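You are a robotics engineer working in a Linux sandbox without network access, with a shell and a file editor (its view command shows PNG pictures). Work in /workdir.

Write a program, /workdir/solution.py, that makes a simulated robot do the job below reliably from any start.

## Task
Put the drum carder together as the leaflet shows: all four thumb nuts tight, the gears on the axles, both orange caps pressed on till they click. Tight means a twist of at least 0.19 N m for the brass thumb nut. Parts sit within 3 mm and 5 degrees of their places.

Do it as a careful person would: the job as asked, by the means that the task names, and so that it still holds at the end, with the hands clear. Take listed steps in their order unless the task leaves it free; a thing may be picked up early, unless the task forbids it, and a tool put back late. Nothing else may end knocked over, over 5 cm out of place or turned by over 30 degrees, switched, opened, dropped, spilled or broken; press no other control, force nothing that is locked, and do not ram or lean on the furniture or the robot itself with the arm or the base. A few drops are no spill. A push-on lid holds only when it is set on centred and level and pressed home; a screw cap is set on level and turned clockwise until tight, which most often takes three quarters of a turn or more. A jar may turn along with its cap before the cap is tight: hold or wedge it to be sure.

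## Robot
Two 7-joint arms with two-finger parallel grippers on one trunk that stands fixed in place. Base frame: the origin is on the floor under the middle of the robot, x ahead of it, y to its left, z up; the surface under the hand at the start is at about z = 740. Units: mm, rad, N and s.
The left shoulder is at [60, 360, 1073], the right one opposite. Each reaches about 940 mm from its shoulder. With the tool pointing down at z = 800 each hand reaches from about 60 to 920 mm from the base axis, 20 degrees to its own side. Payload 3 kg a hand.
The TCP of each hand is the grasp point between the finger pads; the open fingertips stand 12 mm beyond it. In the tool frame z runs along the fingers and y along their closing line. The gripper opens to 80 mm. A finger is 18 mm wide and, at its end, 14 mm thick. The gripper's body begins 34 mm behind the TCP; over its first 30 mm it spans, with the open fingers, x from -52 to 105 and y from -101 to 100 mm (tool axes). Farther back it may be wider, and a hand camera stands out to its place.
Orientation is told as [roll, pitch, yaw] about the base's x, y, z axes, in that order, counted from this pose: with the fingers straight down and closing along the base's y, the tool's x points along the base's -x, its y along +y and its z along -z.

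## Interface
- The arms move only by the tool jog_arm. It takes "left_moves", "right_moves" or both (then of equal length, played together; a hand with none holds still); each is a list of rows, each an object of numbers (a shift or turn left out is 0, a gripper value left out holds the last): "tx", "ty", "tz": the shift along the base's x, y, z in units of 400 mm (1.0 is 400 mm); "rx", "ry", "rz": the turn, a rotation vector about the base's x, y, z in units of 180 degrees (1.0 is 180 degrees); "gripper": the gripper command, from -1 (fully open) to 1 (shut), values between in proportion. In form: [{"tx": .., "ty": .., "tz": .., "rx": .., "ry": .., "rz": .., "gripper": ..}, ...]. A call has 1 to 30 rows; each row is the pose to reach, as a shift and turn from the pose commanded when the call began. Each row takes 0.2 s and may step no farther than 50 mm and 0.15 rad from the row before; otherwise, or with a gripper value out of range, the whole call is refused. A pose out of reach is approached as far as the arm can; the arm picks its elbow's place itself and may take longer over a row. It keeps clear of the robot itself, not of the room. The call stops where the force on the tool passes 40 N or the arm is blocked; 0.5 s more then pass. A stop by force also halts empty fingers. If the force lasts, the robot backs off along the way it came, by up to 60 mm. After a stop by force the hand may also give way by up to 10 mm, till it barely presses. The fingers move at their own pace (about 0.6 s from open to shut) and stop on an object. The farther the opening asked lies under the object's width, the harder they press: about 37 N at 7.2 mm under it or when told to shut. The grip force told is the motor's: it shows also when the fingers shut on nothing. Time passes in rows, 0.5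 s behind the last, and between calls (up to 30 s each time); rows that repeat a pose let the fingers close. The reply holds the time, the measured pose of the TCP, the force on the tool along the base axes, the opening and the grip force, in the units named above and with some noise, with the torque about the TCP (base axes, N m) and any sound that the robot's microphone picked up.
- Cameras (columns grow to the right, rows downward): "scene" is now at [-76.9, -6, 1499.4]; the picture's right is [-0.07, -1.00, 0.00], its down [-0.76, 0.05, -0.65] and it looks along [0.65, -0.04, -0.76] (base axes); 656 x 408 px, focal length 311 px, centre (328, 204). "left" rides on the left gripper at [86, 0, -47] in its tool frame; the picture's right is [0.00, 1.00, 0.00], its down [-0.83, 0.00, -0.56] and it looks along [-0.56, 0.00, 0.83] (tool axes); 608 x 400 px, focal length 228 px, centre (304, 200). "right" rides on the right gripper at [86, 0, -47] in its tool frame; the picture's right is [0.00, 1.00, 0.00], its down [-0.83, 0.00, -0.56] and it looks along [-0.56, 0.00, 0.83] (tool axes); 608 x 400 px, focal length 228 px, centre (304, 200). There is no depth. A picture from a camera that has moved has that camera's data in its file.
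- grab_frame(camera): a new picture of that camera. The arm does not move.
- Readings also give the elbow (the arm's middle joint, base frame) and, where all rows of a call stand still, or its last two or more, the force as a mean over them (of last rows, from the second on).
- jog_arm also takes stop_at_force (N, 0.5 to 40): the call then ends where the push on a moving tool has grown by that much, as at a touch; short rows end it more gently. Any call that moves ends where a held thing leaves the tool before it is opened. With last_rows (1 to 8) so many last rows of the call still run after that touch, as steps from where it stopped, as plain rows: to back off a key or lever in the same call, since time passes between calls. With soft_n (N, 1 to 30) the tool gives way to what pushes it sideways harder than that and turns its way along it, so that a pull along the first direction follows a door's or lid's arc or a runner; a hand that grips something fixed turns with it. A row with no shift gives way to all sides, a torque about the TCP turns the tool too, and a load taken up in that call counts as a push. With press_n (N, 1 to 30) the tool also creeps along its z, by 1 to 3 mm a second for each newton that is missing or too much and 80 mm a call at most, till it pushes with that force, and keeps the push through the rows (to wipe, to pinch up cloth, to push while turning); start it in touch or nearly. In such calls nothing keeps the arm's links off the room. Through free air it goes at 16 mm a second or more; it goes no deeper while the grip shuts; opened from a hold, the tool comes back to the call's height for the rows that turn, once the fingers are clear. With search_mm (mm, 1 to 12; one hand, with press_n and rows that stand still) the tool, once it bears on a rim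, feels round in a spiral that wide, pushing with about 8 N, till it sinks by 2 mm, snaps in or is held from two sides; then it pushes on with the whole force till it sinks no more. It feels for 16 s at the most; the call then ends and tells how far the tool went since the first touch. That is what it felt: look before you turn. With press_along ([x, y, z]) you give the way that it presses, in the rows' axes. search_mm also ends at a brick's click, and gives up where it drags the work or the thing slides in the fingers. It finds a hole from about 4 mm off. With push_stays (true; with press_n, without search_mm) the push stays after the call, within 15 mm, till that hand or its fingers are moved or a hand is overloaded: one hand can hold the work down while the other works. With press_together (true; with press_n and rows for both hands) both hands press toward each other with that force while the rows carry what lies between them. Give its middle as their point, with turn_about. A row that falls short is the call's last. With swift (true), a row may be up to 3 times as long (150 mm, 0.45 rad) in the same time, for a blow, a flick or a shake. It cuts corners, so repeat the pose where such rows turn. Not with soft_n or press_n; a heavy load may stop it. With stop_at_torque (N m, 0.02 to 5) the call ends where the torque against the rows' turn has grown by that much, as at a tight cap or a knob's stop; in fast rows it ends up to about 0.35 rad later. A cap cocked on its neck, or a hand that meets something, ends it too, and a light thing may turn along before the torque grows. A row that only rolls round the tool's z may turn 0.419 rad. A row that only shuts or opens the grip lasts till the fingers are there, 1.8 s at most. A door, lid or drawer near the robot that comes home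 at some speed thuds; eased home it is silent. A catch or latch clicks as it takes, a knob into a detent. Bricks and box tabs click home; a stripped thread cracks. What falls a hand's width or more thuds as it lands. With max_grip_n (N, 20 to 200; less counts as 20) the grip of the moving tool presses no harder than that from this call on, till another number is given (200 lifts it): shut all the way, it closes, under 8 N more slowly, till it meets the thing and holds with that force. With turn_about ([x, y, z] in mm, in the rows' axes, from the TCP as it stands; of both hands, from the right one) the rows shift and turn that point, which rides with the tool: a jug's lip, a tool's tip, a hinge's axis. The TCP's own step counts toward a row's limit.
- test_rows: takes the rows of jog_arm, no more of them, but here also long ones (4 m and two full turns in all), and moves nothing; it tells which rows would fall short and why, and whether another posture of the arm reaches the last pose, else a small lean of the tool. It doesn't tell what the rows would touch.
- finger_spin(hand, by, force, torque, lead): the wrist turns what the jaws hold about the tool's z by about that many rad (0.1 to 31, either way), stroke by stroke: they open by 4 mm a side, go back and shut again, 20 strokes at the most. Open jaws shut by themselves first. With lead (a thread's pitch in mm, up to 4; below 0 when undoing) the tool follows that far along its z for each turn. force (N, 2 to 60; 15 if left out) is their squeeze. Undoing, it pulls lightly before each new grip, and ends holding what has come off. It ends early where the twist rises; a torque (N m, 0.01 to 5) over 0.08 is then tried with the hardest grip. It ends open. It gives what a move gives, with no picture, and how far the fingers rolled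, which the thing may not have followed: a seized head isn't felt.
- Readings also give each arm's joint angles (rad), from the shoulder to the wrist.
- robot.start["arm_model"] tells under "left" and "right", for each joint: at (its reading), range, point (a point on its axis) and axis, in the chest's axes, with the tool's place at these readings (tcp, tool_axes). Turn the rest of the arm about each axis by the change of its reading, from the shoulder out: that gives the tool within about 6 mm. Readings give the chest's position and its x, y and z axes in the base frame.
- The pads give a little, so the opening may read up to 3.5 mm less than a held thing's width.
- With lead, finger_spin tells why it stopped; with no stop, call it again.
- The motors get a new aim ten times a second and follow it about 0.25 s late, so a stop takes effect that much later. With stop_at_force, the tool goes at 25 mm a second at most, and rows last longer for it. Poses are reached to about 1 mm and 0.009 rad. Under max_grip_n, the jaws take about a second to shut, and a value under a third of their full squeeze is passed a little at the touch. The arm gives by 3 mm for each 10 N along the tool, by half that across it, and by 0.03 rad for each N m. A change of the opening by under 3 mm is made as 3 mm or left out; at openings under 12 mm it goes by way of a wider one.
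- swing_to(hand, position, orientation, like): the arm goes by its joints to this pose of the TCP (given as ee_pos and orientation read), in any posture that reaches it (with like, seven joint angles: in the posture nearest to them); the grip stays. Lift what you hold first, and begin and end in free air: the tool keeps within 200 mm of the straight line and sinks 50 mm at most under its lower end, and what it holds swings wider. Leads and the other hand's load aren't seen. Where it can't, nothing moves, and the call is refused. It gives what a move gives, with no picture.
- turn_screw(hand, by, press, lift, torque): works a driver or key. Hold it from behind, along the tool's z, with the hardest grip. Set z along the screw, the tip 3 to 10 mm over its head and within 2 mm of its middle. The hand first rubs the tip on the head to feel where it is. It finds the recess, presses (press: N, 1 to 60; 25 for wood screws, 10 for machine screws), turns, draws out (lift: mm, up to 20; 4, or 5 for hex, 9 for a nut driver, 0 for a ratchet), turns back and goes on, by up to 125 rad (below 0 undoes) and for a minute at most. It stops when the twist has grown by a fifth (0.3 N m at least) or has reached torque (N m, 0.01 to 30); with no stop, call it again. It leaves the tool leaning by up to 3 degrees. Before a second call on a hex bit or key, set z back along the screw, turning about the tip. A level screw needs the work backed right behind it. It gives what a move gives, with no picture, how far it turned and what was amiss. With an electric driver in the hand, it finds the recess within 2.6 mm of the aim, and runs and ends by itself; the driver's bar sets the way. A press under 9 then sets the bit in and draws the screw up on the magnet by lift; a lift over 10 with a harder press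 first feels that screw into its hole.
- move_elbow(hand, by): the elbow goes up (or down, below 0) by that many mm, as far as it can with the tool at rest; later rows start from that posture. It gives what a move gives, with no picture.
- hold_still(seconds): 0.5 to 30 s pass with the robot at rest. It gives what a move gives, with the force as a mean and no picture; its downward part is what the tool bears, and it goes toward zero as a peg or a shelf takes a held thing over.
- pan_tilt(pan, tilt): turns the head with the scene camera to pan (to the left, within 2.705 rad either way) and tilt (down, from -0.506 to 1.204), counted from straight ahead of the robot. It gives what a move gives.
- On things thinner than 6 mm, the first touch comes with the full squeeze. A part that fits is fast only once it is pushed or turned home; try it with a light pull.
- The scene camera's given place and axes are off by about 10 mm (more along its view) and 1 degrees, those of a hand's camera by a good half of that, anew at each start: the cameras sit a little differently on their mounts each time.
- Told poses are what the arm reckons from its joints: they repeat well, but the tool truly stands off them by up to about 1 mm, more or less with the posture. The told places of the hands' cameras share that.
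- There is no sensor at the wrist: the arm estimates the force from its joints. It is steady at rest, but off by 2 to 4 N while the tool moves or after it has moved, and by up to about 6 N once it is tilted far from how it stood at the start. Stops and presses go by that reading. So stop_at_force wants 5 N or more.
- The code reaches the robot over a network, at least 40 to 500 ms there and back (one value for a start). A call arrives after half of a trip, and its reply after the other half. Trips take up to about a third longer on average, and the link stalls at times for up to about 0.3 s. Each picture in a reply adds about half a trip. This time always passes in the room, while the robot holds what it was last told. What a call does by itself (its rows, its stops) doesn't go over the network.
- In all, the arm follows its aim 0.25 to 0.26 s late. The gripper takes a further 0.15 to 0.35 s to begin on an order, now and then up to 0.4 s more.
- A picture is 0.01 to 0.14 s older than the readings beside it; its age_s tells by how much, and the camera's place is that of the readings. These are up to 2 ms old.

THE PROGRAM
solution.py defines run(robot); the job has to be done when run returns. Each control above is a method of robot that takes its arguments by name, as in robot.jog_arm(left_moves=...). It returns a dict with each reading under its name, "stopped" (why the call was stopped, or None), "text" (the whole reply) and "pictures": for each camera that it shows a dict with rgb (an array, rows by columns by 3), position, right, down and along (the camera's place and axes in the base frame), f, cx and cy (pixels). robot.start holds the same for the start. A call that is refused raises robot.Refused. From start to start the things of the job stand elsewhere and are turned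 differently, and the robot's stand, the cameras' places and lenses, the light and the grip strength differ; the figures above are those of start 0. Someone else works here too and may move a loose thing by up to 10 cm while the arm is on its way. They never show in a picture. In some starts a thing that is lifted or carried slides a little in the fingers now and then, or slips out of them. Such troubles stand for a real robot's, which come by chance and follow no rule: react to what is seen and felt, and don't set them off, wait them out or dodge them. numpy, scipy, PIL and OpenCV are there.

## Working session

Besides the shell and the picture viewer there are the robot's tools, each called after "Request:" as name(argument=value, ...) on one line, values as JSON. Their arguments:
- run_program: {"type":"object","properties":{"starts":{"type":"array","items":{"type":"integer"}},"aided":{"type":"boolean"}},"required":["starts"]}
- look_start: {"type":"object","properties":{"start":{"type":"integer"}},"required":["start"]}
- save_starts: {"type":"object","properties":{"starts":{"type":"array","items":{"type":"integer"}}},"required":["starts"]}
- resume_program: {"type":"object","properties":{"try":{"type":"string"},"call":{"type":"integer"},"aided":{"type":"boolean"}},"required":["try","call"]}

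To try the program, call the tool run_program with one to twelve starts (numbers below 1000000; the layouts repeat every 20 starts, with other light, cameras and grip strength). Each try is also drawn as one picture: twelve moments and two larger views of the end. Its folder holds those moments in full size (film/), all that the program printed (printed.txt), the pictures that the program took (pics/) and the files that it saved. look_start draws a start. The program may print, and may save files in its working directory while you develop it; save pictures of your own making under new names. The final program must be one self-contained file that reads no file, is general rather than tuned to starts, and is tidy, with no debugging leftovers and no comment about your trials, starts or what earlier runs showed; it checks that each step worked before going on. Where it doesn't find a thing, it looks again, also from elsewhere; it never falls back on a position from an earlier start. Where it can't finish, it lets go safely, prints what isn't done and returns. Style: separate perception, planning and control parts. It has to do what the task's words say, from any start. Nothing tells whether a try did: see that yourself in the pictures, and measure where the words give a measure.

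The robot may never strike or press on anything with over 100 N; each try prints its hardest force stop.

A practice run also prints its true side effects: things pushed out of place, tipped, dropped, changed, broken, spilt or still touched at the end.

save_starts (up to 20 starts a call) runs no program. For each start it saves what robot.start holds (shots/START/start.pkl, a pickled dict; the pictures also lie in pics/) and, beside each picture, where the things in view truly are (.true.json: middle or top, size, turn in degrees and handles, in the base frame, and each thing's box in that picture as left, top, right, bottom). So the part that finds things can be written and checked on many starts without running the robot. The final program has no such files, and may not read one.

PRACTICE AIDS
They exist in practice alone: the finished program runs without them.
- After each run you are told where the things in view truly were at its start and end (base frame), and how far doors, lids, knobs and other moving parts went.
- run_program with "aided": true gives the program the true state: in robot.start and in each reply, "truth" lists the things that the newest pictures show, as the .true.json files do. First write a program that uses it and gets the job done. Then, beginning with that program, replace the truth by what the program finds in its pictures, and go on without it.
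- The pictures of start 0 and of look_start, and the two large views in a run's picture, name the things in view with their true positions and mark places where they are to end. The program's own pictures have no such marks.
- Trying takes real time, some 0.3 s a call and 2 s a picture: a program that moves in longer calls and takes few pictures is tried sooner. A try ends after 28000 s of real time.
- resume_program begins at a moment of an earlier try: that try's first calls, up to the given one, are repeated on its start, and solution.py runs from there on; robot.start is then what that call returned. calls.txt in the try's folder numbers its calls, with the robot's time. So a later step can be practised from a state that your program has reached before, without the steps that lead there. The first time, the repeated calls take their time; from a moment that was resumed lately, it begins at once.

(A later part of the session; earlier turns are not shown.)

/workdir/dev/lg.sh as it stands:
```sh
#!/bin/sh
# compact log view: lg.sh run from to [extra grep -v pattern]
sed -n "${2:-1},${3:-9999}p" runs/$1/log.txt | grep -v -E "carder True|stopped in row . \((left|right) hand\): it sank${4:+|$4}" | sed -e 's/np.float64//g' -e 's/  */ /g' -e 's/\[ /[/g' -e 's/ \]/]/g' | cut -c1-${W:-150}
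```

```bash
cd /workdir; for a in "508 386 466" "512 412 462" "519 329 431"; do set -- $a; echo "=== $1"; W=150 sh dev/lg.sh 037_start$1 $2 $3 "swing_to|follow \["; done
```

```text
=== 508
 1976.6 #1006 == axle cap
 1976.6 #1006 PLAN axle cap left pick [-164 -131 16] y91 l[15 0] o33 | put [-54 -91 62] y94 l[16 -29] short 0.0 bs 0 seat 
 1999.2 #1017 grip 16.2 err [-0.4 -0.1 0.7 0.1 -0. 0.1]
 2012.9 #1028 SLID [0.2 0.5 -9.3] v 260 263
 2012.9 #1028 placing ('[-57 -91 60] y93 l[7 -60]', (0.0), (-51.0, -85.5, 56.5))
 2018.9 #1033 SLID [0.9 4.7 5.5] v 263 265
 2018.9 #1033 placing ('[-57 -91 67] y93 l[12 -30]', (0.0), (-51.0, -85.5, 56.5))
 2026.3 #1039 SLID [0. -0.4 -35.6] v 265 268
 2026.3 #1039 placing None
 2026.3 #1039 placing ('[-248 -250 19] y-0 l[0 24]', (0.0), None)
 2042.8 #1050 lined up [-0.1 -0.1 12.2 -0. -0.2 0.] F [-0.1 -1.1 3.3]
 2044.8 #1051 letting go [0.1 -0.1 1.5 -0. -0.2 0.] F [0.1 -0.1 1.7]
 2052.6 #1059 STANCE [2.1 6.7 -0.6 118.4 -91.6 -94.8] r0.41 -> 0.87
 2052.6 #1059 == axle cap
 2052.6 #1059 PLAN axle cap left pick [-250 -250 18] y-0 l[0 8] o33 | put [18 -93 61] y-90 l[40 0] short 0.0 bs 12 seat 
 2059.2 #1063 STANCE [0.3 0.8 0. -166. 54.6 -24.7] r0.68 -> 0.95
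 2059.2 #1063 !! SETBACK in take : the axle cap is not where it was
 2059.2 #1063 == axle cap
 2059.2 #1063 PLAN axle cap left pick [-263 -250 17] y0 l[0 -26] o33 | put [18 -94 64] y90 l[30 0] short 0.0 bs 0 seat 
 2075.5 #1071 grip 16.2 err [-0.1 -0.2 0.1 -0.1 -0.4 0.1]
 2090.4 #1082 axle shift -0.9
 2107.8 #1092 lined up [-0.3 -14.9 0. 0.1 0. 0.2] F [-2.6 0.6 1.1]
 2110.0 #1093 HEARD heard: snap
 2110.0 #1093 push [0.8 -1.9 -0.2 0.2 0. 0.2] F [-1.2 0.8 1.5]
 2111.2 #1094 push [0.7 -1.9 -0.2 0.2 0. 0.2] F [-0.9 0.2 2.2]
 2111.2 #1094 letting go [0.7 -1.9 -0.2 0.2 0. 0.2] F [-0.9 0.2 2.2]
 2127.2 #1106 trace 2 r0.81 [17.9 -88.6 57. -1.5 -179.9 -5.8] v 288
 2127.2 #1106 == axle cap
 2127.2 #1106 PLAN axle cap left pick [37 -102 82] y-95 l[39 -3] o33 | put [18 -93 61] y-91 l[39 -1] short 0.0 bs 12 seat HOME
 2143.5 #1112 trace 1 r0.84 [18.3 -88.1 56.1 -0.7 -180. 0.8] v 290
 2145.3 #1114 trace 1 r0.86 [18.3 -88.3 56.1 -0.6 -180. 2.9] v 291
 2150.1 #1116 grip 16.2 err [0.5 0.4 0.4 -0.3 -0.2 -0.2]
 2164.4 #1125 push [-0. -2.5 -0.4 -5.5 0.4 0.6] F [-2.5 0.9 1.2]
 2165.5 #1126 push [0.1 -2.4 -0.4 -5.7 0.4 0.7] F [-7. 5. 2.]
 2166.7 #1127 push [0.3 -2.2 -0.4 -5.7 0.4 0.7] F [-11.7 7.6 2.7]
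 2167.8 #1128 push [1. -1. -0.4 -5.7 0.3 0.7] F [-14.9 7. 3.8]
 2169.1 #1129 push [1.6 -0.3 -0.3 -5.8 0.3 0.7] F [-17.9 9.6 2.9]
 2170.2 #1130 push [2.2 1. -0.4 -5.8 0.3 0.7] F [-19.2 11.4 3.8]
 2171.4 #1131 push [2.6 1.7 -0.4 -5.8 0.3 0.7] F [-24.1 12.6 3.8]
 2172.6 #1132 push [2.8 2.9 -0.6 -6. -0.1 0.5] F [-26.2 13.3 2.9]
 2173.8 #1133 push [3.2 4.1 -0.5 -6.1 -0.1 0.5] F [-28.9 15.2 3.5]
 2174.9 #1134 push [3.5 5.1 -0.8 -6.2 -0.1 0.4] F [-27.8 14. 3.7]
 2176.1 #1135 push [3.8 6.1 -1. -6.2 -0.1 0.4] F [-31. 16.1 5.3]
 2177.3 #1136 push [4.3 7.2 -1.3 -6.3 -0.1 0.3] F [-33.2 17.9 5.5]
 2178.4 #1137 push [2.8 6.5 -1.2 -6.1 -0.1 0.2] F [-14.6 5.1 1.9]
 2178.4 #1137 !! SETBACK in snap_on : the cap did not click
 2180.8 #1138 push [-0.4 -18.7 -0.2 -5.7 -0.2 0.4] F [9. -4.8 0.]
 2189.1 #1142 placing ('[-51 -94 61] y-90 l[35 0]', (0.0), (-51.0, -85.5, 56.5))
 2190.3 #1143 push [-0.9 -21.8 27. -6.2 -0. 0.3] F [1.4 -0.9 -11.3]
 2191.5 #1144 push [-0.8 -19. 30.4 -5.7 -0.2 0.6] F [2.2 -0.2 -12.2]
 2193.1 #1145 push [-26.4 -28.2 83.9 -3.4 0.3 1.2] F [0.3 1.5 -8.8]
 2194.8 #1147 push [-114. -28. 84.3 -3.4 -0.1 0.9] F [-0.8 -4. -6.6]
 2194.8 #1148 SLID [-0.9 1.4 -0.2] v 292 296
 2194.8 #1148 carder False [0. 0. 0. 0.] s0.36 v 296 
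=== 512
 1768.6 #1006 == axle cap
 1768.6 #1006 PLAN axle cap left pick [-164 -130 15] y91 l[10 0] o33 | put [-55 -91 61] y94 l[11 -40] short 0.0 bs -12 seat 
 1787.3 #1016 grip 16.2 err [0.2 0.2 0.6 0.2 0.1 0.1]
 1798.1 #1027 axle shift 0.4
 1813.1 #1037 lined up [-0.1 -14.6 0.3 -0. -0.1 0.2] F [-3.7 0.7 -2.3]
 1815.9 #1038 HEARD heard: snap
 1815.9 #1038 push [-0.3 -2.7 0.1 0.1 -0.2 0.3] F [-1.8 1.5 0.9]
 1816.9 #1039 push [-0.1 -2.7 0.1 0.1 -0.2 0.3] F [-1.8 1.4 1.3]
 1816.9 #1039 letting go [-0.1 -2.7 0.1 0.1 -0.2 0.3] F [-1.8 1.4 1.3]
 1833.8 #1053 trace 2 r0.85 [-50.6 -89.2 57.3 0.6 139.8 0.9] v 266
 1833.8 #1053 == axle cap
 1833.8 #1053 PLAN axle cap left pick [-30 -95 82] y87 l[31 9] o33 | put [-50 -93 62] y87 l[31 9] short 0.0 bs -12 seat HOME
 1848.8 #1059 trace 1 r0.84 [-50.8 -88.8 57.3 0.2 139.8 2.5] v 268
 1850.3 #1061 trace 1 r0.85 [-50.7 -88.8 57.2 0.8 139.8 2.9] v 269
 1854.7 #1063 grip 16.2 err [0.4 0.1 0.2 -0.2 0. 0.1]
 1867.1 #1072 push [0.3 -1.8 0.6 1.5 -0.2 0.4] F [-1.5 1.1 0.1]
 1868.0 #1073 push [0.3 -1.6 0.6 1.4 -0.2 0.2] F [-5.7 2.4 0.5]
 1869.0 #1074 push [0.4 -1.5 0.5 1.3 -0.2 0.3] F [-11.2 6.1 1.6]
 1870.0 #1075 push [0.4 -1.3 0.4 1.3 -0.2 0.3] F [-13.6 7.3 2.3]
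 1871.0 #1076 push [0. 0.3 0.4 1.2 -0.2 0.4] F [-16.7 9. 2.5]
 1872.0 #1077 push [-0.4 1.4 0.2 1.1 -0.1 0.4] F [-18.4 10.1 2.9]
 1873.0 #1078 push [-0.6 2.8 0.3 1.1 -0.1 0.4] F [-19.5 10.7 4.4]
 1874.0 #1079 push [-0.5 3.7 0.1 1. -0.1 0.3] F [-23.4 11.7 5.]
 1875.0 #1080 push [-1.2 6.7 0.3 1. -0.1 0.3] F [-21.9 11.3 4.1]
 1876.0 #1081 push [-1.2 6.8 0.2 0.9 -0.1 0.2] F [-26.2 13.1 4.9]
 1877.0 #1082 push [-1.2 8.1 0.1 0.8 -0.1 0.3] F [-30.2 16.5 4.4]
 1878.0 #1083 push [-1.1 8.5 0.1 0.8 -0.1 0.2] F [-32.9 17.8 5.3]
 1878.9 #1084 push [-1.3 8.3 0.1 1.1 -0.1 0.3] F [-13.8 7.4 1.7]
 1878.9 #1084 !! SETBACK in snap_on : the cap did not click
 1881.1 #1085 push [-0.1 -19.5 1.5 1.8 -0.2 1.1] F [9.9 -7. -0.1]
 1888.5 #1089 placing ('[18 -92 62] y90 l[30 0]', (0.0), (18.0, -85.5, 56.5))
 1889.9 #1090 push [20.6 -25.9 81.5 -1.6 -9.2 0.6] F [0.5 2.2 -10.1]
 1891.3 #1092 push [111.4 -25.9 82.2 -1.5 -9.2 0.6] F [0. 1.9 -7.9]
 1891.3 #1093 carder False [0. 0. 0. 0.] s0.41 v 274 
=== 519
 1636.1 #902 == axle cap
 1636.1 #902 PLAN axle cap left pick [-216 -131 17] y89 l[10 0] o33 | put [-56 -91 63] y94 l[11 -40] short 0.0 bs -12 seat 
 1659.3 #913 grip 16.1 err [0.1 -0.1 -0.5 -0.1 0.1 0.3]
 1665.5 #920 SLID [1.4 8. -5.1] v 233 235
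 1665.5 #920 placing ('[-61 -90 69] y92 l[5 -40]', (0.0), (-51.0, -85.5, 56.5))
 1676.7 #930 axle shift -0.6
 1692.4 #940 lined up [0.1 -14.9 0.1 -0.2 -0.2 -0.] F [-1.9 -0.4 -2.4]
 1693.8 #941 push [0.8 -12.9 -0.4 -0.2 -0.2 -0.] F [-1.2 -1.2 -1.6]
 1693.8 #941 CAUGHT [0.8 -12.9 -0.4 -0.2 -0.2 -0.] F [-1.2 -1.2 -1.6]
 1698.7 #942 wriggled [-0.1 -12.5 1.7 -0.3 -0.1 -0.2] F [-4.3 1.1 -1.]
 1699.8 #943 push [-0.1 -11.7 1.6 -0.1 0. -0.] F [-0.9 -1.6 -1.1]
 1699.8 #943 CAUGHT [-0.1 -11.7 1.6 -0.1 0. -0.] F [-0.9 -1.6 -1.1]
 1706.1 #944 wriggled [1.3 -11.2 0.2 -0.3 -0.1 -0.1] F [-2.7 0.7 -1.2]
 1707.2 #945 push [1.3 -11.3 0. -0.3 -0.2 -0.3] F [-2.1 -0.2 -0.6]
 1707.2 #945 CAUGHT [1.3 -11.3 0. -0.3 -0.2 -0.3] F [-2.1 -0.2 -0.6]
 1724.4 #946 push [2. -11.3 -1.9 -0.2 0.3 -0.2] F [-2.8 0.3 -0.3]
 1724.4 #946 felt [2. -11.3 -1.9 -0.2 0.3 -0.2] F [-2.8 0.3 -0.3]
 1725.5 #947 push [2.1 -10.9 -2.4 -0.2 0.3 -0.3] F [-8.8 4.2 -0.1]
 1726.5 #948 push [2.4 -10.4 -2.5 -0.5 0.3 -0.5] F [-12. 4.3 0.]
 1727.6 #949 push [2.4 -8.9 -2.7 -0.5 0.3 -0.6] F [-16.2 5.8 -1.4]
 1728.6 #950 push [2.5 -7.1 -3. -0.6 0.2 -0.6] F [-18. 5.1 -1.9]
 1729.7 #951 push [2.7 -0.9 -3.2 -0.2 0.3 -0.2] F [-2.6 -1.7 -7.]
 1730.7 #952 push [2.9 1.3 -3.4 -0.2 0.3 -0.1] F [-3.5 -3.2 -6.6]
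 1731.8 #953 push [2.8 1.8 -3.5 -0.2 0.3 -0.2] F [-7.9 -2.1 -5.6]
 1732.8 #954 HEARD heard: snap
 1732.8 #954 push [2.9 2.9 -3.4 -0.2 0.3 -0.2] F [-11.4 2.6 -4.8]
 1734.0 #955 push [2.8 2.8 -3.4 -0.1 0.3 -0.1] F [-2.6 -1.3 -6.8]
 1734.0 #955 letting go [2.8 2.8 -3.4 -0.1 0.3 -0.1] F [-2.6 -1.3 -6.8]
 1748.8 #967 trace 2 r0.90 [-54.3 -86.3 57.4 1.3 140. 0.4] v 243
 1748.8 #967 MOUNTED axle cap (-51.0, -85.5, 56.5)
 1748.8 #967 == axle cap
 1748.8 #967 PLAN axle cap left pick [-166 -132 16] y91 l[15 0] o33 | put [23 -92 63] y85 l[16 39] short 0.0 bs 0 seat 
 1763.9 #975 grip 16.4 err [1.5 -1.1 -0.2 -0.3 0.4 0.]
 1776.8 #986 axle shift -0.6
 1792.4 #996 lined up [-0.6 -15.1 -0.1 -0.2 0.1 0.1] F [-1. -1.5 -0.1]
 1794.4 #997 push [-0.8 -1.5 -0.4 -0.2 0.1 0.1] F [-2.6 -1.4 -2.3]
 1795.4 #998 push [-0.2 -1.1 -1.1 -0.3 0.1 0.2] F [-7.7 0.5 -1.1]
 1796.5 #999 HEARD heard: snap
 1796.5 #999 push [-0.2 0.2 -1.3 -0.4 0.2 0.1] F [-9.5 2.4 -2.3]
 1797.5 #1000 push [-0.4 0. -1. -0.3 0. 0.1] F [-4.8 0.5 -2.8]
 1797.5 #1000 letting go [-0.4 0. -1. -0.3 0. 0.1] F [-4.8 0.5 -2.8]
 1811.7 #1012 trace 2 r0.79 [16.3 -88.2 57.3 -0.1 -140. -3.4] v 255
 1811.7 #1012 == axle cap
 1811.7 #1012 PLAN axle cap left pick [34 -93 82] y-95 l[33 8] o33 | put [19 -93 61] y-93 l[33 8] short 0.0 bs 12 seat HOME
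 1827.4 #1018 trace 1 r0.84 [15.9 -87.6 56.5 -1.5 -140. -0.9] v 257
 1828.9 #1020 trace 1 r0.87 [15.9 -87.9 56.3 -2.2 -139.9 1.2] v 258
 1833.3 #1022 grip 17.1 err [0.6 -0.3 -0. 0.2 -0.1 0.]
 1846.1 #1031 push [-1.9 -2.2 -0.2 -3.9 -0.1 -0.2] F [-0.9 -1.3 -1.]
 1847.2 #1032 push [-1.6 -2.4 -0.3 -4. 0. -0.3] F [-5.5 1.7 -0.3]
 1848.2 #1033 push [-1.6 -2.1 -0.4 -4.1 0. -0.3] F [-10.6 3.4 0.6]
 1849.2 #1034 push [-1.1 -1.1 -0.2 -4.2 0. -0.3] F [-13.8 3.9 1.2]
 1850.3 #1035 push [-0.3 0.1 -0.3 -4.3 0. -0.4] F [-17.5 6.3 -1.2]
 1851.3 #1036 push [0. 2. -0.4 -4.3 0. -0.4] F [-18.7 7.5 -0.9]
 1852.4 #1037 push [0.1 2. -0.4 -4.3 0. -0.5] F [-22.1 8.4 -0.3]
 1853.4 #1038 push [0.3 3.3 -0.9 -4.4 0. -0.4] F [-23.1 9.8 0.6]
 1854.5 #1039 push [0.7 5.4 -0.7 -4.5 -0.1 -0.4] F [-25.7 8.2 0.4]
 1855.5 #1040 push [1. 5.9 -0.7 -4.5 0. -0.4] F [-28.1 10. 1.2]
 1856.5 #1041 push [0.9 7.6 -0.8 -4.6 0.1 -0.5] F [-31.7 10.9 3.1]
 1857.6 #1042 push [0.9 10.1 -0.8 -4.6 -0. -0.5] F [-27.6 8. 3.]
 1858.6 #1043 push [1. 10.8 -0.9 -4.7 -0. -0.5] F [-32.2 8.7 3.3]
 1859.7 #1044 push [1.4 12.4 -1.1 -4.7 0.1 -0.5] F [-33.7 11.6 3.3]
 1860.7 #1045 push [1.3 13.3 -1. -4.8 -0. -0.5] F [-36.4 11.5 3.7]
 1861.8 #1046 push [1.1 12.7 -1.4 -4.4 -0.1 -0.5] F [-15.4 2.4 -2.2]
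 1861.8 #1046 !! SETBACK in snap_on : the cap did not click
 1864.2 #1047 push [-3.1 -17.5 -0.2 -3.8 0. -0.3] F [9.1 -3.7 -2.]
 1871.7 #1051 placing ('[19 -93 61] y-93 l[30 9]', (0.0), (18.0, -85.5, 56.5))
 1872.8 #1052 push [-1.9 -20.3 25.9 -4.4 -0.1 -0.8] F [2.7 -2.5 -13.3]
 1873.9 #1053 push [-1.9 -17.5 29.6 -3.8 0.1 -0.5] F [2.1 -3.3 -14.8]
 1875.2 #1054 push [-43.6 -26.1 85.6 -2.5 -0.4 0.6] F [0.6 -0.5 -9.7]
 1876.6 #1056 push [46.6 -27.3 87.7 -2.3 -0.3 0.7] F [2.6 0.8 -6.9]
 1877.7 #1057 HEARD heard: pop
 1877.7 #1057 push [47.1 -27.8 158.2 -2.3 -0.1 0.7] F [0.3 -0.9 -2.2]
 1879.8 #1059 push [47.5 -26.6 80.1 -2.6 -0.2 0.2] F [0.4 -1.2 -2.1]
 1879.8 #1060 carder False [0. 0. 0. 0.] s0.39 v 263 
```

```bash
cd /workdir; cat dev/src/g_planner.py
```

```text
# =====================================================================================
# Planning: which hand takes which part, how it holds it, and which way it goes
# =====================================================================================

MIRROR = {"left": 1, "right": -1}
PARKED = {side: downward((360, 395 * sign, 1120)) for side, sign in MIRROR.items()}
STEEPEST_LEAN = 62.0
LET_GO_GAP = 4.0
LEAST_ROOM = 0.9
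ANOTHER_RELAY = 7.0             # the cost of a place from which a part can't go straight to its seat
PUSHING_ROOM = 32.0             # how much nearer the wrists must be free to come when a cap is pushed on
BACKSTOP_OPENING, BACKSTOP_Y, BACKSTOP_PLACES = 56.0, 50.7, (-12, 0, 12)
SPIN_HEIGHT, SPIN_OPENING, SPIN_SWING = 13.0, 38.0, 69.0
SPARE_SPOTS = list(itertools.product(range(-245, 250, 35), range(-250, -90, 30)))
ELBOW_ROOM = Shape([Rod(2, 108, (45, 150))], grain=100.0)
NUT_BERTH = Shape([Rod(2, 15, (-7, 9.5))], grain=4.0)
FRAME_BUILT = Shape.joined([(kind.shape, np.array(seat)) for kind in STEPS[:STEPS.index(NUT) + 1] for seat in kind.seats])


def other(side):
    return "right" if side == "left" else "left"


def backed(T, distance):
    """The tool drawn back along its own axis."""
    return T @ shift(z=-distance)


def raised(T, height):
    return moved(T, EZ * height)


class Obstacles:
    """What a hand and its load have to keep clear of."""
    FAR = 30.0

    def __init__(self, scene, *without, racks=True, foreseen=False, wanted=None):
        """With foreseen, the carder counts as built up to its nuts. Loose nuts tip at a touch: all but a wanted one get a berth."""
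        *slabs, the_racks = scene.fixtures()
        things = scene.things(*without) + [the_racks] * racks + [(FRAME_BUILT, scene.carder)] * foreseen
        things += [(NUT_BERTH, nut.pose) for nut in scene.loose(NUT) if nut.pose is not None and nut not in (*without, wanted)]
        self.cloud = np.vstack([apply(T, shape.points) for shape, T in things])
        self.slabs = [(shape, inverse(T)) for shape, T in slabs]

    def room_from_things(self, shape, T):
        local = apply(inverse(T), self.cloud)
        near = local[((local > shape.low - self.FAR) & (local < shape.high + self.FAR)).all(1)]
        return min(self.FAR, shape.distance(near).min()) if len(near) else self.FAR

    def room(self, shape, T):
        """A light touch on the board or the table does no harm, so these count 2 mm farther off."""
        *grounds, leaflet = (slab.distance(apply(back @ T, shape.points)).min() for slab, back in self.slabs)
        return min(self.room_from_things(shape, T), leaflet, min(grounds) + 2 * (min(grounds) > LEAST_ROOM))

    def room_for_hand(self, poses, width, load=None, enough=-np.inf):
        """The least room along the poses. The palm, being far from the TCP, counts a little thicker."""
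        least = self.FAR
        for T in poses:
            least = min(least, self.room(finger_shape(round(width)), T), self.room(PALM, T) - 2.5,
                        self.room(load[0], T @ load[1]) if load else least)
            if least < enough:
                break
        return least


def above_ground(tools, holds, ground):
    """Whether the fingertips and the palm stay off the ground. tools has a row for each of the holds."""
    up, height = tools[..., 2, :3], tools[..., 2, 3]
    half_span = np.array([hold.width for hold in holds])[:, None] / 2 + 18
    clear = height + 12 * up[..., 2] - 9 * np.abs(up[..., 0]) - half_span * np.abs(up[..., 1]) > ground + LEAST_ROOM
    for box in PALM.solids[:5]:
        clear &= height + up @ box.centre - np.abs(up) @ box.half > TABLE_Z + 2
    return clear


def wrists(tools):
    return backed(np.asarray(tools), 210)[..., :3, 3]


def hands_apart(A, B, spare=0):
    """Whether the wrists behind two tools keep the distance that the robot asks for, with some to spare."""
    return np.linalg.norm(wrists(A) - wrists(B), axis=-1) > 221 + spare


def route(reach, start, end, obstacles, width, load, other_tool):
    """Legs from start to end (up, across and down), as low as is safe, or None."""
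    near = gap(start, end)[0] < 110 and gap(start, end)[1] < 25
    lowest, last_room = min(start[2, 3], end[2, 3]), np.clip(obstacles.room_for_hand([end], width, load) - 1, -1.5, 1)
    for height, detour in sorted(itertools.product(range(0, 330, 30), (0, 90, 180)), key=sum):
        a, b = (T if T[2, 3] >= lowest + height else reach.drawn_in(raised(T, lowest + height - T[2, 3])) for T in (start, end))
        across = reach.sweep(a, b)
        if detour:
            bulge = np.sin(np.pi * np.arange(1, len(across) + 1) / len(across))
            across = [moved(T, detour * k * unit((reach.shoulder - T[:3, 3]) * [1, 0, 0])) for T, k in zip(across, bulge)]
        across = [reach.drawn_in(T) for T in across[:-1]] + [b]
        margin = 7 if near else 16
        if (np.isfinite(reach.strain(across[:-1] + [end])).all() and hands_apart(across, other_tool).all()
                and obstacles.room_for_hand([a] + paced(a, across, 20, 0.1), width, load, margin) >= margin
                and obstacles.room_for_hand(paced(b, [end], 15), width, load, last_room) >= last_room):
            return [[a], across, [end]]
    return None


def outlooks(reach, T, obstacles, width, load=None, heights=(35, 75, 120)):
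    """Up to three poses about T, with the same orientation, that are safe to look from."""
    toward_camera, aside = (unit(T[:3, k] * [1, 1, 0]) for k in (0, 1))
    found = []
    for offsets in ([45 * aside, 30 * aside - 35 * toward_camera], [-45 * aside, -30 * aside - 35 * toward_camera],
                    [35 * toward_camera, -40 * toward_camera]):
        for height, offset in itertools.product(heights, offsets):
            place = reach.drawn_in(moved(T, offset + height * EZ))
            if np.isfinite(reach.strain(place)) and obstacles.room_for_hand([place], width, load) >= 12:
                found.append(place)
                break
    return found


def viewpoints(reach, point, obstacles):
    """Poses from which a hand's camera sees the table about a point from several sides."""
    found = []
    for turned in (-110, -55, 0, 55, 110):
        yaw = heading(point - reach.shoulder) + turned
        for height in (170, 220, 270):
            place = reach.drawn_in(downward(np.r_[point[:2], TABLE_Z + height] - 60 * turn(EZ, yaw)[:3, 0], yaw))
            if np.isfinite(reach.strain(place)) and obstacles.room_for_hand([place], 80) >= 25:
                found.append(place)
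                break
    return found


@dataclass(eq=False)
class Hold:
    """The tool's pose in a part's frame."""
    tool: np.ndarray
    width: float
    cost: float = 0.0


@functools.lru_cache(None)
def holds_of(kind, awkward=False):
    """The ways to hold a kind of part. The awkward ones use its odd pinches and the corners of the pads as well."""
    pinches = [*kind.pinches] + [(*pinch[:3], pinch[3] + 1) for pinch in kind.odd_pinches if awkward]
    contacts = [(0, 3), (0, 8.5)] + ([(-5.5, 8.5), (5.5, 8.5)] if awkward else [(0, 6)])
    holds = []
    for point, closing, width, drawback in pinches:
        square = unit(np.cross(closing, EY if abs(closing[1]) < 0.5 else EX))
        for degrees, (across, depth), y in itertools.product(range(0, 360, 10 if awkward else 5), contacts, (closing, -closing)):
            z = apply(turn(closing, degrees), square)
            if closing is kind.axis and angle(z, -np.array(point)) > 1:
                continue
            tool = pose(point, np.column_stack([np.cross(y, z), y, z])) @ shift(-across, 0, -depth)
            points = apply(inverse(tool), kind.shape.points)
            if PALM.distance(points).min() > 2 and finger_shape(round(width + 1)).distance(points).min() > 0:
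                holds.append(Hold(tool, width, drawback + (depth - 3 + 2 * abs(across)) / 15))
    return holds


@dataclass(eq=False)
class Goal:
    """Where a part is to be put: a seat in the carder, or a spot on the board."""
    frame: np.ndarray           # the carder's or the board's pose
    place: np.ndarray           # the part's pose in that frame
    entry: float                # how far from there it first meets anything
    way: tuple = UP
    seat: tuple = None
    early: float = 0.0
    backed_up: bool = False     # whether the other hand has to stand behind the carder
    cost: float = 0.0

    @property
    def outward(self):
        return self.frame[:3, :3] @ self.way

    def pose(self, out=0.0):
        """The part's pose in the base frame while it is still so far out."""
        return moved(self.frame @ self.place, out * self.outward)


@dataclass(eq=False)
class Pick:
    part: Part
    pose: np.ndarray
    opening: float


@dataclass(eq=False)
class Put:
    goal: Goal
    short: float                # how far before the goal the fingers have to let go
    backstop: float = None      # where along the carder the other hand stands behind it


@dataclass(eq=False)
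class Plan:
    side: str
    hold: Hold
    pick: Pick
    put: Put


def hold_for_pushing(hold, part, spun, goal):
    """A hold on a part that is half on. A tilted part jams unless it is pushed at the end that lags."""
    tool, place = inverse(part.pose) @ spun @ hold.tool, goal.place[:3, :3]
    lag = (place - squared(goal.place)[:3, :3]) @ tool[:3, 3] @ goal.way
    return Hold(tool, hold.width, hold.cost - lag)


def hemmed_in(T, around):
    """Whether a hand from above finds no room at a nut."""
    return not any(around.room_for_hand([downward(T[:3, 3] + 15 * EZ, yaw)], 42) > 5 for yaw in range(0, 360, 15))


def backstop_pose(carder, x, distance=0.0):
    return carder @ downward((x, BACKSTOP_Y + distance, 76), -90)


def crowding(room):
    return 1.5 * (max(0.0, 4.5 - room) / 3.5) ** 2 if room >= LEAST_ROOM else np.inf


def cheapest(own, tables, examiners, allowance=0.25, patience=2500):
    """The row, with a column out of each table, at which the costs add up to the least.

    The tables hold lower bounds. Examining a cell tells its further cost and a result, and is done
    only for cells that promise to gain more than the allowance. Returns the row and the results."""
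    tables, results = [table + allowance for table in tables], [{} for _ in tables]
    totals = own + sum(table.min(1) for table in tables)
    for spent in range(2 * patience):
        row = totals.argmin()
        if not np.isfinite(totals[row]):
            break
        cells = [(row, table[row].argmin()) for table in tables]
        unknown = [k for k, cell in enumerate(cells) if cell not in results[k]]
        if not unknown:
            return row, [known[cell] for known, cell in zip(results, cells)]
        k = unknown[0]
        extra, results[k][cells[k]] = examiners[k](*cells[k])
        tables[k][cells[k]] += extra - allowance - 20 * spent / patience
        totals[row] = own[row] + sum(table[row].min() for table in tables)
    return None, None


class Planner:
    def __init__(self, scene, reaches):
        self.scene, self.reaches, self.failures = scene, reaches, []

    def seat_goals(self, kind):
        """The free seats for a kind of part, each way round that it fits."""
        return [Goal(self.scene.carder, T, kind.entry - kind.thread, kind.way, seat, kind.early, kind is CAP,
                     min(2.0, (gap(np.eye(4), kind.nearest(way_round, np.eye(4)))[1] / 60) ** 2))
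                for seat in self.scene.free_seats(kind) for way_round in [np.eye(4), *kind.turns]
                for T in kind.spun(pose(np.array(seat) + kind.thread * np.array(kind.way)) @ way_round)]

    def free_spots(self, kind, stance, spots, around, most):
        """Poses on the board, well apart, in which a part can stand in a stance. Earlier spots go first."""
        board, chosen = self.scene.board, []
        for T in (shift(*spot) @ stance for spot in spots):
            if (len(chosen) < most and all(gap(T, P)[0] > 65 for P in chosen)
                    and around.room_from_things(kind.shape, board @ T) > 18 and self.scene.on_even_ground(kind.shape, board @ T)
                    and not (kind is NUT and hemmed_in(board @ T, around))):
                chosen.append(T)
        return chosen

    def spare_goals(self, part):
        """Places where a part can be set down, to be taken anew: its racks, and free spots on the board."""
        kind, board = part.kind, self.scene.board
        parts, around = Obstacles(self.scene, part, racks=False), Obstacles(self.scene, part, foreseen=kind is NUT)
        holds, seats = holds_of(kind)[::5], self.seat_goals(kind)
        puts = {side: self.put_efforts(side, holds, seats).min(1) for side in self.reaches}

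        def cramp(spot):
            return 1 - np.clip(around.room_from_things(ELBOW_ROOM, board @ shift(*spot)) / 60, -1, 0.5)

        def remoteness(spot):
            return min(np.linalg.norm((board @ shift(*spot))[:3, 3] - reach.shoulder) for reach in self.reaches.values()) / 200

        def onward_cost(T):
            sources = [(part, P) for P in kind.spun(board @ T)[::6]]
            return min(ANOTHER_RELAY, *((self.pick_efforts(side, holds, sources).min(1) + puts[side]).min() for side in self.reaches))

        spots = sorted(SPARE_SPOTS, key=lambda spot: cramp(spot) + remoteness(spot))
        places = [(onward_cost(T), T) for T in kind.racks if parts.room_from_things(kind.shape, board @ T) > 5]
        for side in kind.stances:
            yaws = [0] if kind.axis is not None and abs(kind.axis @ side) > 0.99 else range(0, 360, 45)
            detour = ANOTHER_RELAY + angle(side, DOWN) / 30
            places += [(cramp(T[:2, 3]) + (onward_cost(T) if side is DOWN else detour), T) for yaw in yaws
                       for T in self.free_spots(kind, turn(EZ, yaw) @ kind.standing(side), spots, around, 24 // len(yaws))]
        return [Goal(board, T, 10, early=4, cost=cost) for cost, place in places for T in kind.spun(place)[::2]
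                if part.pose is None or not kind.alike(board @ place, part.pose)]

    def effort(self, side, tools, offsets, allowed=True):
        """What it costs an arm to stand at each of the poses and to move off by the offsets."""
        lean, cant = np.degrees(np.arccos(np.clip([-tools[..., 2, 2], tools[..., 2, 1]], -1, 1)))
        cost = np.where(allowed & (lean < STEEPEST_LEAN), (lean / 45) ** 2 + np.abs(cant - 90) / 15, np.inf)
        from_parked = np.linalg.norm((wrists(tools) - wrists(PARKED[other(side)]))[..., :2], axis=-1)
        cost += np.clip((290 - from_parked) / 20, 0, 3)
        off, fair = tools.copy(), np.isfinite(cost)
        off[..., :3, 3] += offsets
        cost[fair] += sum(self.reaches[side].strain(T[fair]) for T in (tools, off)) / 2
        for failed_side, failed in self.failures:
            if failed_side == side:
                cost += 1.0 * (np.abs((tools - failed) * [1, 1, 1, 0.02]).max((-1, -2)) < 0.4)
        return cost

    def pick_efforts(self, side, holds, sources):
        tools = np.array([T for _, T in sources]) @ np.array([hold.tool for hold in holds])[:, None]
        ground = np.array([self.scene.ground_under(part.kind.shape, T) for part, T in sources])
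        return self.effort(side, tools, 60 * EZ, above_ground(tools, holds, ground))

    def backstops(self, side):
        """The places at which the other hand can stand behind the carder, with its poses there."""
        poses = {x: backstop_pose(self.scene.carder, x) for x in BACKSTOP_PLACES}
        return {x: T for x, T in poses.items() if np.isfinite(self.reaches[other(side)].strain([T, raised(T, 50)])).all()}

    def put_efforts(self, side, holds, goals):
        tools = np.array([goal.pose() for goal in goals]) @ np.array([hold.tool for hold in holds])[:, None]
        cost = self.effort(side, tools, np.array([goal.outward * (goal.entry + 10) for goal in goals]),
                           above_ground(tools, holds, self.scene.board[2, 3] - goals[0].early))
        if goals[0].backed_up:
            cost[~np.any([hands_apart(tools, T, PUSHING_ROOM) for T in self.backstops(side).values()] + [cost < 0], 0)] = np.inf
            crossing = (self.reaches[side].shoulder - self.reaches[other(side)].shoulder) @ -goals[0].outward
            cost += np.clip(crossing / 50, 0, 5)
        return cost + [goal.cost for goal in goals]

    def examine_pick(self, part, part_pose, hold, lifted):
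        tool, options = part_pose @ hold.tool, []
        for finger_gap, drawback in ((8, 0.0), (4.5, 0.5)):
            opening = min(80.0, hold.width + 2 * finger_gap)
            room = self.obstacles(wanted=part).room_for_hand([backed(tool, d) for d in (0, 10, 25, 50)], opening, enough=LEAST_ROOM)
            options.append((drawback + crowding(room), opening))
            if room > 4.5:
                break
        cost, opening = min(options)
        if lifted and np.isfinite(cost):
            cost += 0 if self.obstacles(part).room_for_hand([raised(tool, d) for d in (12, 30, 60)], hold.width) > LEAST_ROOM else np.inf
        return cost, Pick(part, part_pose, opening)

    def examine_put(self, side, part, goal, hold):
        around = self.obstacles(part, foreseen=part.kind is NUT and goal.seat is None)
        places = sorted(self.backstops(side).items(), key=lambda item: abs(item[0] - goal.place[0, 3])) if goal.backed_up else []
        for short in np.arange(0, goal.early + 1, 2.0):
            tool = goal.pose(short) @ hold.tool
            backstop = next((x for x, T in places if hands_apart(tool, T, PUSHING_ROOM)), None)
            if backstop is not None or not goal.backed_up:
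                room = around.room_for_hand([backed(tool, d) for d in (0, 10, 25, 50)], hold.width + 2 * LET_GO_GAP, enough=LEAST_ROOM)
                if room >= (LEAST_ROOM if short + 2 > goal.early else 2.0):
                    way_in = [goal.pose(d) @ hold.tool for d in np.linspace(short, goal.entry + 12, 6)]
                    way_down = [raised(way_in[-1], d) for d in (0, 15, 30, 50, 75)]
                    load = (part.kind.shape, inverse(hold.tool)) if goal.seat and goal.entry == part.kind.entry else None
                    room = min(room, around.room_for_hand(way_in, hold.width, enough=LEAST_ROOM),
                               around.room_for_hand(way_down, hold.width, load, enough=LEAST_ROOM))
                    return short / 15 + crowding(room), Put(goal, short, backstop)
        return np.inf, None

    def transfer(self, parts, goals, lifted=True, awkward=False, skews=(0,)):
        """The cheapest plan that takes one of the parts to one of the goals, or None.

        skews are degrees about the vertical by which the fingers may come at a part askew."""
        if not parts or not goals:
            return None
        self.obstacles = functools.lru_cache(None)(functools.partial(Obstacles, self.scene))
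        kind, holds = parts[0].kind, holds_of(parts[0].kind, awkward)
        sources = [(part, twisted(T, np.r_[0, 0, 0, np.radians(skew) * EZ])) for part in parts for skew in skews
                   for T in (kind.spun(part.pose) if lifted else [part.pose])]
        if not lifted:
            holds = [hold_for_pushing(hold, parts[0], T, goals[0]) for hold in holds for T in kind.spun(parts[0].pose)]
        rows, picks, puts = [], [], []
        for side, first in itertools.product(self.reaches, range(0, len(holds), 48)):
            batch = holds[first:first + 48]
            efforts = self.pick_efforts(side, batch, sources)
            fair = np.flatnonzero(np.isfinite(efforts.min(1)))
            if len(fair):
                rows += [(side, batch[k]) for k in fair]
                picks.append(efforts[fair])
                puts.append(self.put_efforts(side, [batch[k] for k in fair], goals))
        if not rows:
            return None
        row, found = cheapest(np.array([hold.cost for _, hold in rows]), [np.vstack(picks), np.vstack(puts)],
                              [lambda row, k: self.examine_pick(*sources[k], rows[row][1], lifted),
                               lambda row, k: self.examine_put(rows[row][0], parts[0], goals[k], rows[row][1])])
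        return found and Plan(*rows[row], *found)

    def homing(self, part, seat, out):
        """A plan that takes a part that is already half on and pushes it the rest of the way, or None."""
        kind = part.kind
        place = pose(np.array(seat) + kind.thread * np.array(kind.way), (inverse(self.scene.carder) @ part.pose)[:3, :3])
        goals = [Goal(self.scene.carder, place, out - kind.thread - 12, kind.way, seat, backed_up=kind is CAP)]
        return (self.transfer([part], goals, lifted=False, awkward=kind is RAIL)
                or self.transfer([part], goals, lifted=False, awkward=True))

    def leads_on(self, part, goal):
        """Whether a part could be taken from a spare goal straight to a seat."""
        now, part.pose = part.pose, goal.pose()
        plan = self.transfer([part], self.seat_goals(part.kind))
        part.pose = now
        return plan is not None

    def relay(self, part):
        """A plan that sets a part down where it is easier to take, or None, and whether it leads on."""
        goals, awkward = self.spare_goals(part), False
        for _ in range(4):
            plan = None if awkward else self.transfer([part], goals)
            if plan is None or plan.put.goal.cost > ANOTHER_RELAY + 2.5:
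                plan, awkward = self.transfer([part], goals, awkward=True) or plan, True
            if plan is None and part.kind is NUT and 20 < angle(part.pose[:3, 2], EZ) < 160:
                return self.transfer([part], goals, skews=(-45, -30, -15, 15, 30, 45)), False
            if plan is None or plan.put.goal.cost >= ANOTHER_RELAY:
                break
            if self.leads_on(part, plan.put.goal):
                return plan, True
            for goal in goals:
                if part.kind.alike(goal.place, plan.put.goal.place):
                    goal.cost = ANOTHER_RELAY + 1
        return plan, False

    def next_move(self, parts):
        """The best plan for one of the parts of a kind: to a seat if it can, else to a better place. Or None."""
        kind = parts[0].kind
        level = [part for part in parts if kind.racks or angle(part.pose[:3, 2], EZ) < 6]
        plan, last_resort = self.transfer(level, self.seat_goals(kind)), None
        for part in parts:
            if plan is None:
                relay, leads_on = self.relay(part)
                plan, last_resort = relay if leads_on else None, last_resort or relay
        return plan or self.transfer(level, self.seat_goals(kind), awkward=True) or last_resort

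    def placing(self, side, part, hold, goals):
        """The cheapest way to put a part that is already held on one of the goals, or None."""
        if not goals:
            return None
        self.obstacles = functools.lru_cache(None)(functools.partial(Obstacles, self.scene))
        _, found = cheapest(np.zeros(1), [self.put_efforts(side, [hold], goals)],
                            [lambda _, k: self.examine_put(side, part, goals[k], hold)])
        return found and found[0]

    def spinning(self, seat):
        """The hand and the pose with which to screw down the nut at a seat, or None."""
        around = Obstacles(self.scene, *[part for part in self.scene.loose(NUT) if self.scene.half_on(part)])
        options, swings = [], np.linspace(-1, 1, 7) * (SPIN_SWING + 6)
        for side, lean, yaw in itertools.product(self.reaches, range(4), range(0, 360, 15)):
            upright = self.scene.carder @ downward(seat + SPIN_HEIGHT * EZ, yaw)
            toward_shoulder = unit(np.cross(EZ, self.reaches[side].shoulder - upright[:3, 3]))
            tool = twisted(upright, np.r_[0, 0, 0, np.radians(lean) * toward_shoulder])
            stroke = np.array([tool @ turn(EZ, more) for more in swings])
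            cost = self.effort(side, stroke, 50 * EZ).mean() + 0.5 * lean
            if np.isfinite(cost) and np.abs(np.diff(self.reaches[side].posture(stroke)[2])).max() < 1:
                options.append((cost + crowding(around.room_for_hand(stroke, SPIN_OPENING - 5)), side, tool))
        cost, side, tool = min(options, key=lambda option: option[0], default=(np.inf, None, None))
        return (side, tool) if np.isfinite(cost) else None
```

```bash
cd /workdir; for r in runs/037_start5{01,09,11,13,14,15} runs/035_start4*; do echo "== $r"; sed -n '/== axle cap/,$p' $r/log.txt | grep -E "HEARD|letting go|trace 2|SETBACK" | sed -e 's/  */ /g' -e 's/\[ /[/g' | cut -c1-100 | awk '{ $1="";$2=""; printf "%s |", $0} /trace 2/ {print ""}' ; done | cut -c1-260; cat runs/037_start501/printed.txt | head -30
```

```text
== runs/037_start501
  HEARD heard: snap |  letting go [0.2 -2.3 0.5 0.1 -0.1 0.1] F [1.8 -0.5 1.8] |  trace 2 r0.89 [-51.7 -87.9 57.3 0.1 140. 1.4] v 244 |
  HEARD heard: snap |  letting go [0.8 -0.7 0.5 0.1 -0.2 -0. ] F [-2.1 -1.3 2.2] |  trace 2 r0.78 [18. -87.7 57. -0.1 -150.1 -3.7] v 256 |
== runs/037_start509
  HEARD heard: snap |  letting go [-0.3 -2.6 0.2 0.2 0.3 0.2] F [3.7 2.8 -0.3] |  trace 2 r0.91 [-51.1 -87.9 57.5 -0.3 150.3 2.3] v 270 |
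  letting go [-0.4 0.9 1. -0.2 0.1 0.1] F [0.9 1.5 -2.2] |  HEARD heard: snap |  letting go [0.7 1.1 0.1 -0.1 -0.2 -0.4] F [-3.6 2.8 -2.6] |  trace 2 r0.95 [17.5 -86.3 56.6 1.4 9.8 -0.6] v 294 |
== runs/037_start511
  HEARD heard: snap |  letting go [-0.1 -2. -0. 0.1 0.1 -0.1] F [1.4 -2.5 0.7] |  trace 2 r0.90 [-52. -87.4 57.4 2.9 150.1 1.7] v 237 |
  letting go [-0.5 -0.3 1.4 0.1 -0.1 0. ] F [1.6 1.1 0.6] |  !! SETBACK in take : the axle cap is not where it was |  !! SETBACK in snap_on : the cap did not click |  letting go [0.1 -0.4 2.2 0.1 0.2 0.2] F [1. 1.4 2.6] |  HEARD heard: snap |  letting go [-0.1
== runs/037_start513
  HEARD heard: snap |  letting go [-0.1 -2.6 0.7 0.2 0.1 0.3] F [0.4 -0.9 0.1] |  trace 2 r0.89 [-51.4 -87.8 57.6 1.7 150. 1.6] v 261 |
  HEARD heard: snap |  letting go [0.7 -1.9 -0.7 0. 0.2 0. ] F [1. -2.9 0.1] |  trace 2 r0.68 [18.1 -87.9 57.1 2.2 40.2 1.1] v 273 |
== runs/037_start514
  HEARD heard: snap |  letting go [-1.8 -1.8 0.8 -0.3 -0. -0.4] F [0.9 -0.2 -2.4] |  trace 2 r0.91 [-52.1 -87.7 57.6 1.6 150. 0.9] v 236 |
  HEARD heard: snap |  letting go [0.5 2.2 -0.9 -0.3 -0.4 -0.6] F [-5.4 1.9 1.2] |  trace 2 r0.84 [18.1 -87.5 57.2 0.8 -150. -3.7] v 250 |
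== runs/037_start515
  HEARD heard: snap |  letting go [0.4 -2.9 0.2 -0.1 -0.2 0.1] F [0.5 -1.3 1.2] |  trace 2 r0.79 [-51.1 -87.1 57.1 1.4 140. 1.6] v 270 |
  letting go [-0.5 -1. 1.6 0. -0.1 0.1] F [-0.5 -1.7 2.1] |  !! SETBACK in take : the axle cap is not where it was |  !! SETBACK in take : the axle cap is not where it was |  !! SETBACK in take : the axle cap is not where it was |  !! SETBACK in act : swing_to
== runs/035_start400
  HEARD heard: snap |  letting go [1.2 0.6 -0. 0. -0.1 -0.1] F [1.8 0.7 1.5] |  trace 2 r0.72 [-51.8 -85.7 57.2 4.5 -40.1 1.8] v 277 |
  !! SETBACK in take : the axle cap is not where it was |  !! SETBACK in take : the axle cap is not where it was |  HEARD heard: snap |  letting go [0.7 -0.2 -0.7 -0.1 -0. -0.3] F [-3.7 0.6 -0.3] |  trace 2 r0.90 [17.3 -85.9 57.4 1.4 -0. -0.1] v 294 |
== runs/035_start402
  !! SETBACK in take : the axle cap is not where it was |  !! SETBACK in take : the axle cap is not where it was |  !! SETBACK in take : the axle cap is not where it was |  !! SETBACK in take : the axle cap is not where it was |  !! SETBACK in travel : the lef
  !! SETBACK in take : the axle cap is not where it was |  !! SETBACK in take : the axle cap is not where it was |  !! SETBACK in travel : the right hand has no safe way |  letting go [0.3 0.1 1.8 0.2 0.1 -0.1] F [-0.5 1.7 1.2] |  !! SETBACK in snap_on : the c
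  !! SETBACK in travel : the left hand has no safe way |  HEARD heard: snap |  letting go [0.9 -0.8 0.1 0.1 0.1 -0.2] F [-2.4 1.8 2.7] |  trace 2 r0.86 [-52.8 -85.9 57.3 0.4 -30. -1.4] v 226 |
  !! SETBACK in take : the axle cap is not where it was |  !! SETBACK in take : the axle cap is not where it was |  !! SETBACK in take : the axle cap is not where it was |  !! SETBACK in take : the axle cap is not where it was |  !! SETBACK in take : the axle 
== runs/035_start404
  !! SETBACK in travel : the left hand has no safe way |  HEARD heard: snap |  letting go [0.5 -1.6 -0.3 -0.1 0.1 0.1] F [-2.7 -3. 2.2] |  trace 2 r0.80 [-51.3 -85.8 57. 0.5 -39.8 -0.5] v 273 |
  !! SETBACK in travel : the left hand has no safe way |  letting go [0.2 0.2 0.7 -0. -0.1 0. ] F [-2.1 -0.5 2.7] |  HEARD heard: snap |  letting go [0.2 0.1 -1. -0.5 -0.1 0.1] F [-6. 4.2 1.4] |  trace 2 r0.74 [18.5 -85.6 56.6 4.5 9.9 -1.2] v 300 |
== runs/035_start405
  !! SETBACK in travel : the left hand has no safe way |  HEARD heard: snap |  letting go [0.2 -1.2 -0.3 -0.1 -0.1 -0.2] F [3. -2.1 -0.4] |  trace 2 r0.74 [-51.7 -87.5 57.3 5.5 -40.1 0. ] v 251 |
  !! SETBACK in take : the axle cap is not where it was |  !! SETBACK in take : the axle cap is not where it was |  !! SETBACK in travel : the left hand has no safe way |  HEARD heard: snap |  letting go [0.9 -1.2 -0.8 -0.3 0.1 0.2] F [0.8 1.2 -1.2] |  trace 2
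== runs/035_start406
  !! SETBACK in travel : the left hand has no safe way |  HEARD heard: snap |  letting go [-0.5 -1.3 0.4 -0.1 0. 0. ] F [0.8 1.9 0.5] |  trace 2 r0.85 [-51.3 -86.5 57.2 0.1 -40. -0.7] v 252 |
  !! SETBACK in travel : the left hand has no safe way |  letting go [0.2 -0.1 -1.4 -0.1 0. -0.1] F [0.6 -0.6 1.2] |  HEARD heard: snap |  letting go [0.2 0.8 -1.6 -0.3 0.2 0.2] F [-1.3 -2.1 -1.5] |  trace 2 r0.94 [18. -85.5 57.3 0.4 30.2 0.7] v 274 |
== runs/035_start407
  !! SETBACK in take : the axle cap is not where it was |  HEARD heard: snap |  letting go [-0.7 -0.9 0.7 -0.1 -0. 0. ] F [-1.4 2. 0.5] |  trace 2 r0.87 [-50.9 -86.2 57.2 -0.1 -40. -0.2] v 243 |
  !! SETBACK in take : the axle cap is not where it was |  !! SETBACK in travel : the left hand has no safe way |  !! SETBACK in snap_on : the cap did not click |  !! SETBACK in snap_on : the cap did not click |  !! SETBACK in carry_out : the axle cap can't be
== runs/035_start410
  HEARD heard: snap |  letting go [0.3 -1.7 -0.3 -0. 0.1 0. ] F [0.2 1. -0.8] |  trace 2 r0.78 [-51.9 -86.3 56.9 0.1 -40. -1. ] v 234 |
  !! SETBACK in travel : the left hand has no safe way |  letting go [0. 0.7 -2.6 -0.1 0.1 0.2] F [1. 0.5 0.5] |  !! SETBACK in take : the axle cap is not where it was |  HEARD heard: snap |  letting go [0.8 0.1 -0.4 -0.1 -0.1 -0.3] F [-3.2 1. -0.1] |  trace 2
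== runs/035_start416
  !! SETBACK in take : the axle cap is not where it was |  !! SETBACK in travel : the left hand has no safe way |  HEARD heard: snap |  letting go [0.1 -0.4 -0.6 -0.2 -0.1 -0.2] F [-4.5 -0.8 -0.5] |  trace 2 r0.83 [-51.4 -85.9 57. 1.5 -40. -0.8] v 280 |
  !! SETBACK in act : swing_to was refused: it found no way there; nothing moved |  !! SETBACK in act : swing_to was refused: it found no way there; nothing moved |  !! SETBACK in act : swing_to was refused: it found no way there; nothing moved |  !! SETBACK i
== runs/035_start417
  !! SETBACK in travel : the left hand has no safe way |  HEARD heard: snap |  letting go [0.6 -1.4 -0.1 0. 0.1 0. ] F [-6.2 -4.2 -0.8] |  trace 2 r0.83 [-52.2 -85.6 56.5 0.2 -39.9 -1.2] v 261 |
  !! SETBACK in take : the axle cap is not where it was |  !! SETBACK in travel : the left hand has no safe way |  letting go [0.1 -0.3 2.2 -0.1 0.1 -0.1] F [-3. -1.6 -1.2] |  !! SETBACK in travel : the left hand has no safe way |  HEARD heard: snap |  letting
The drum carder is put together.
```

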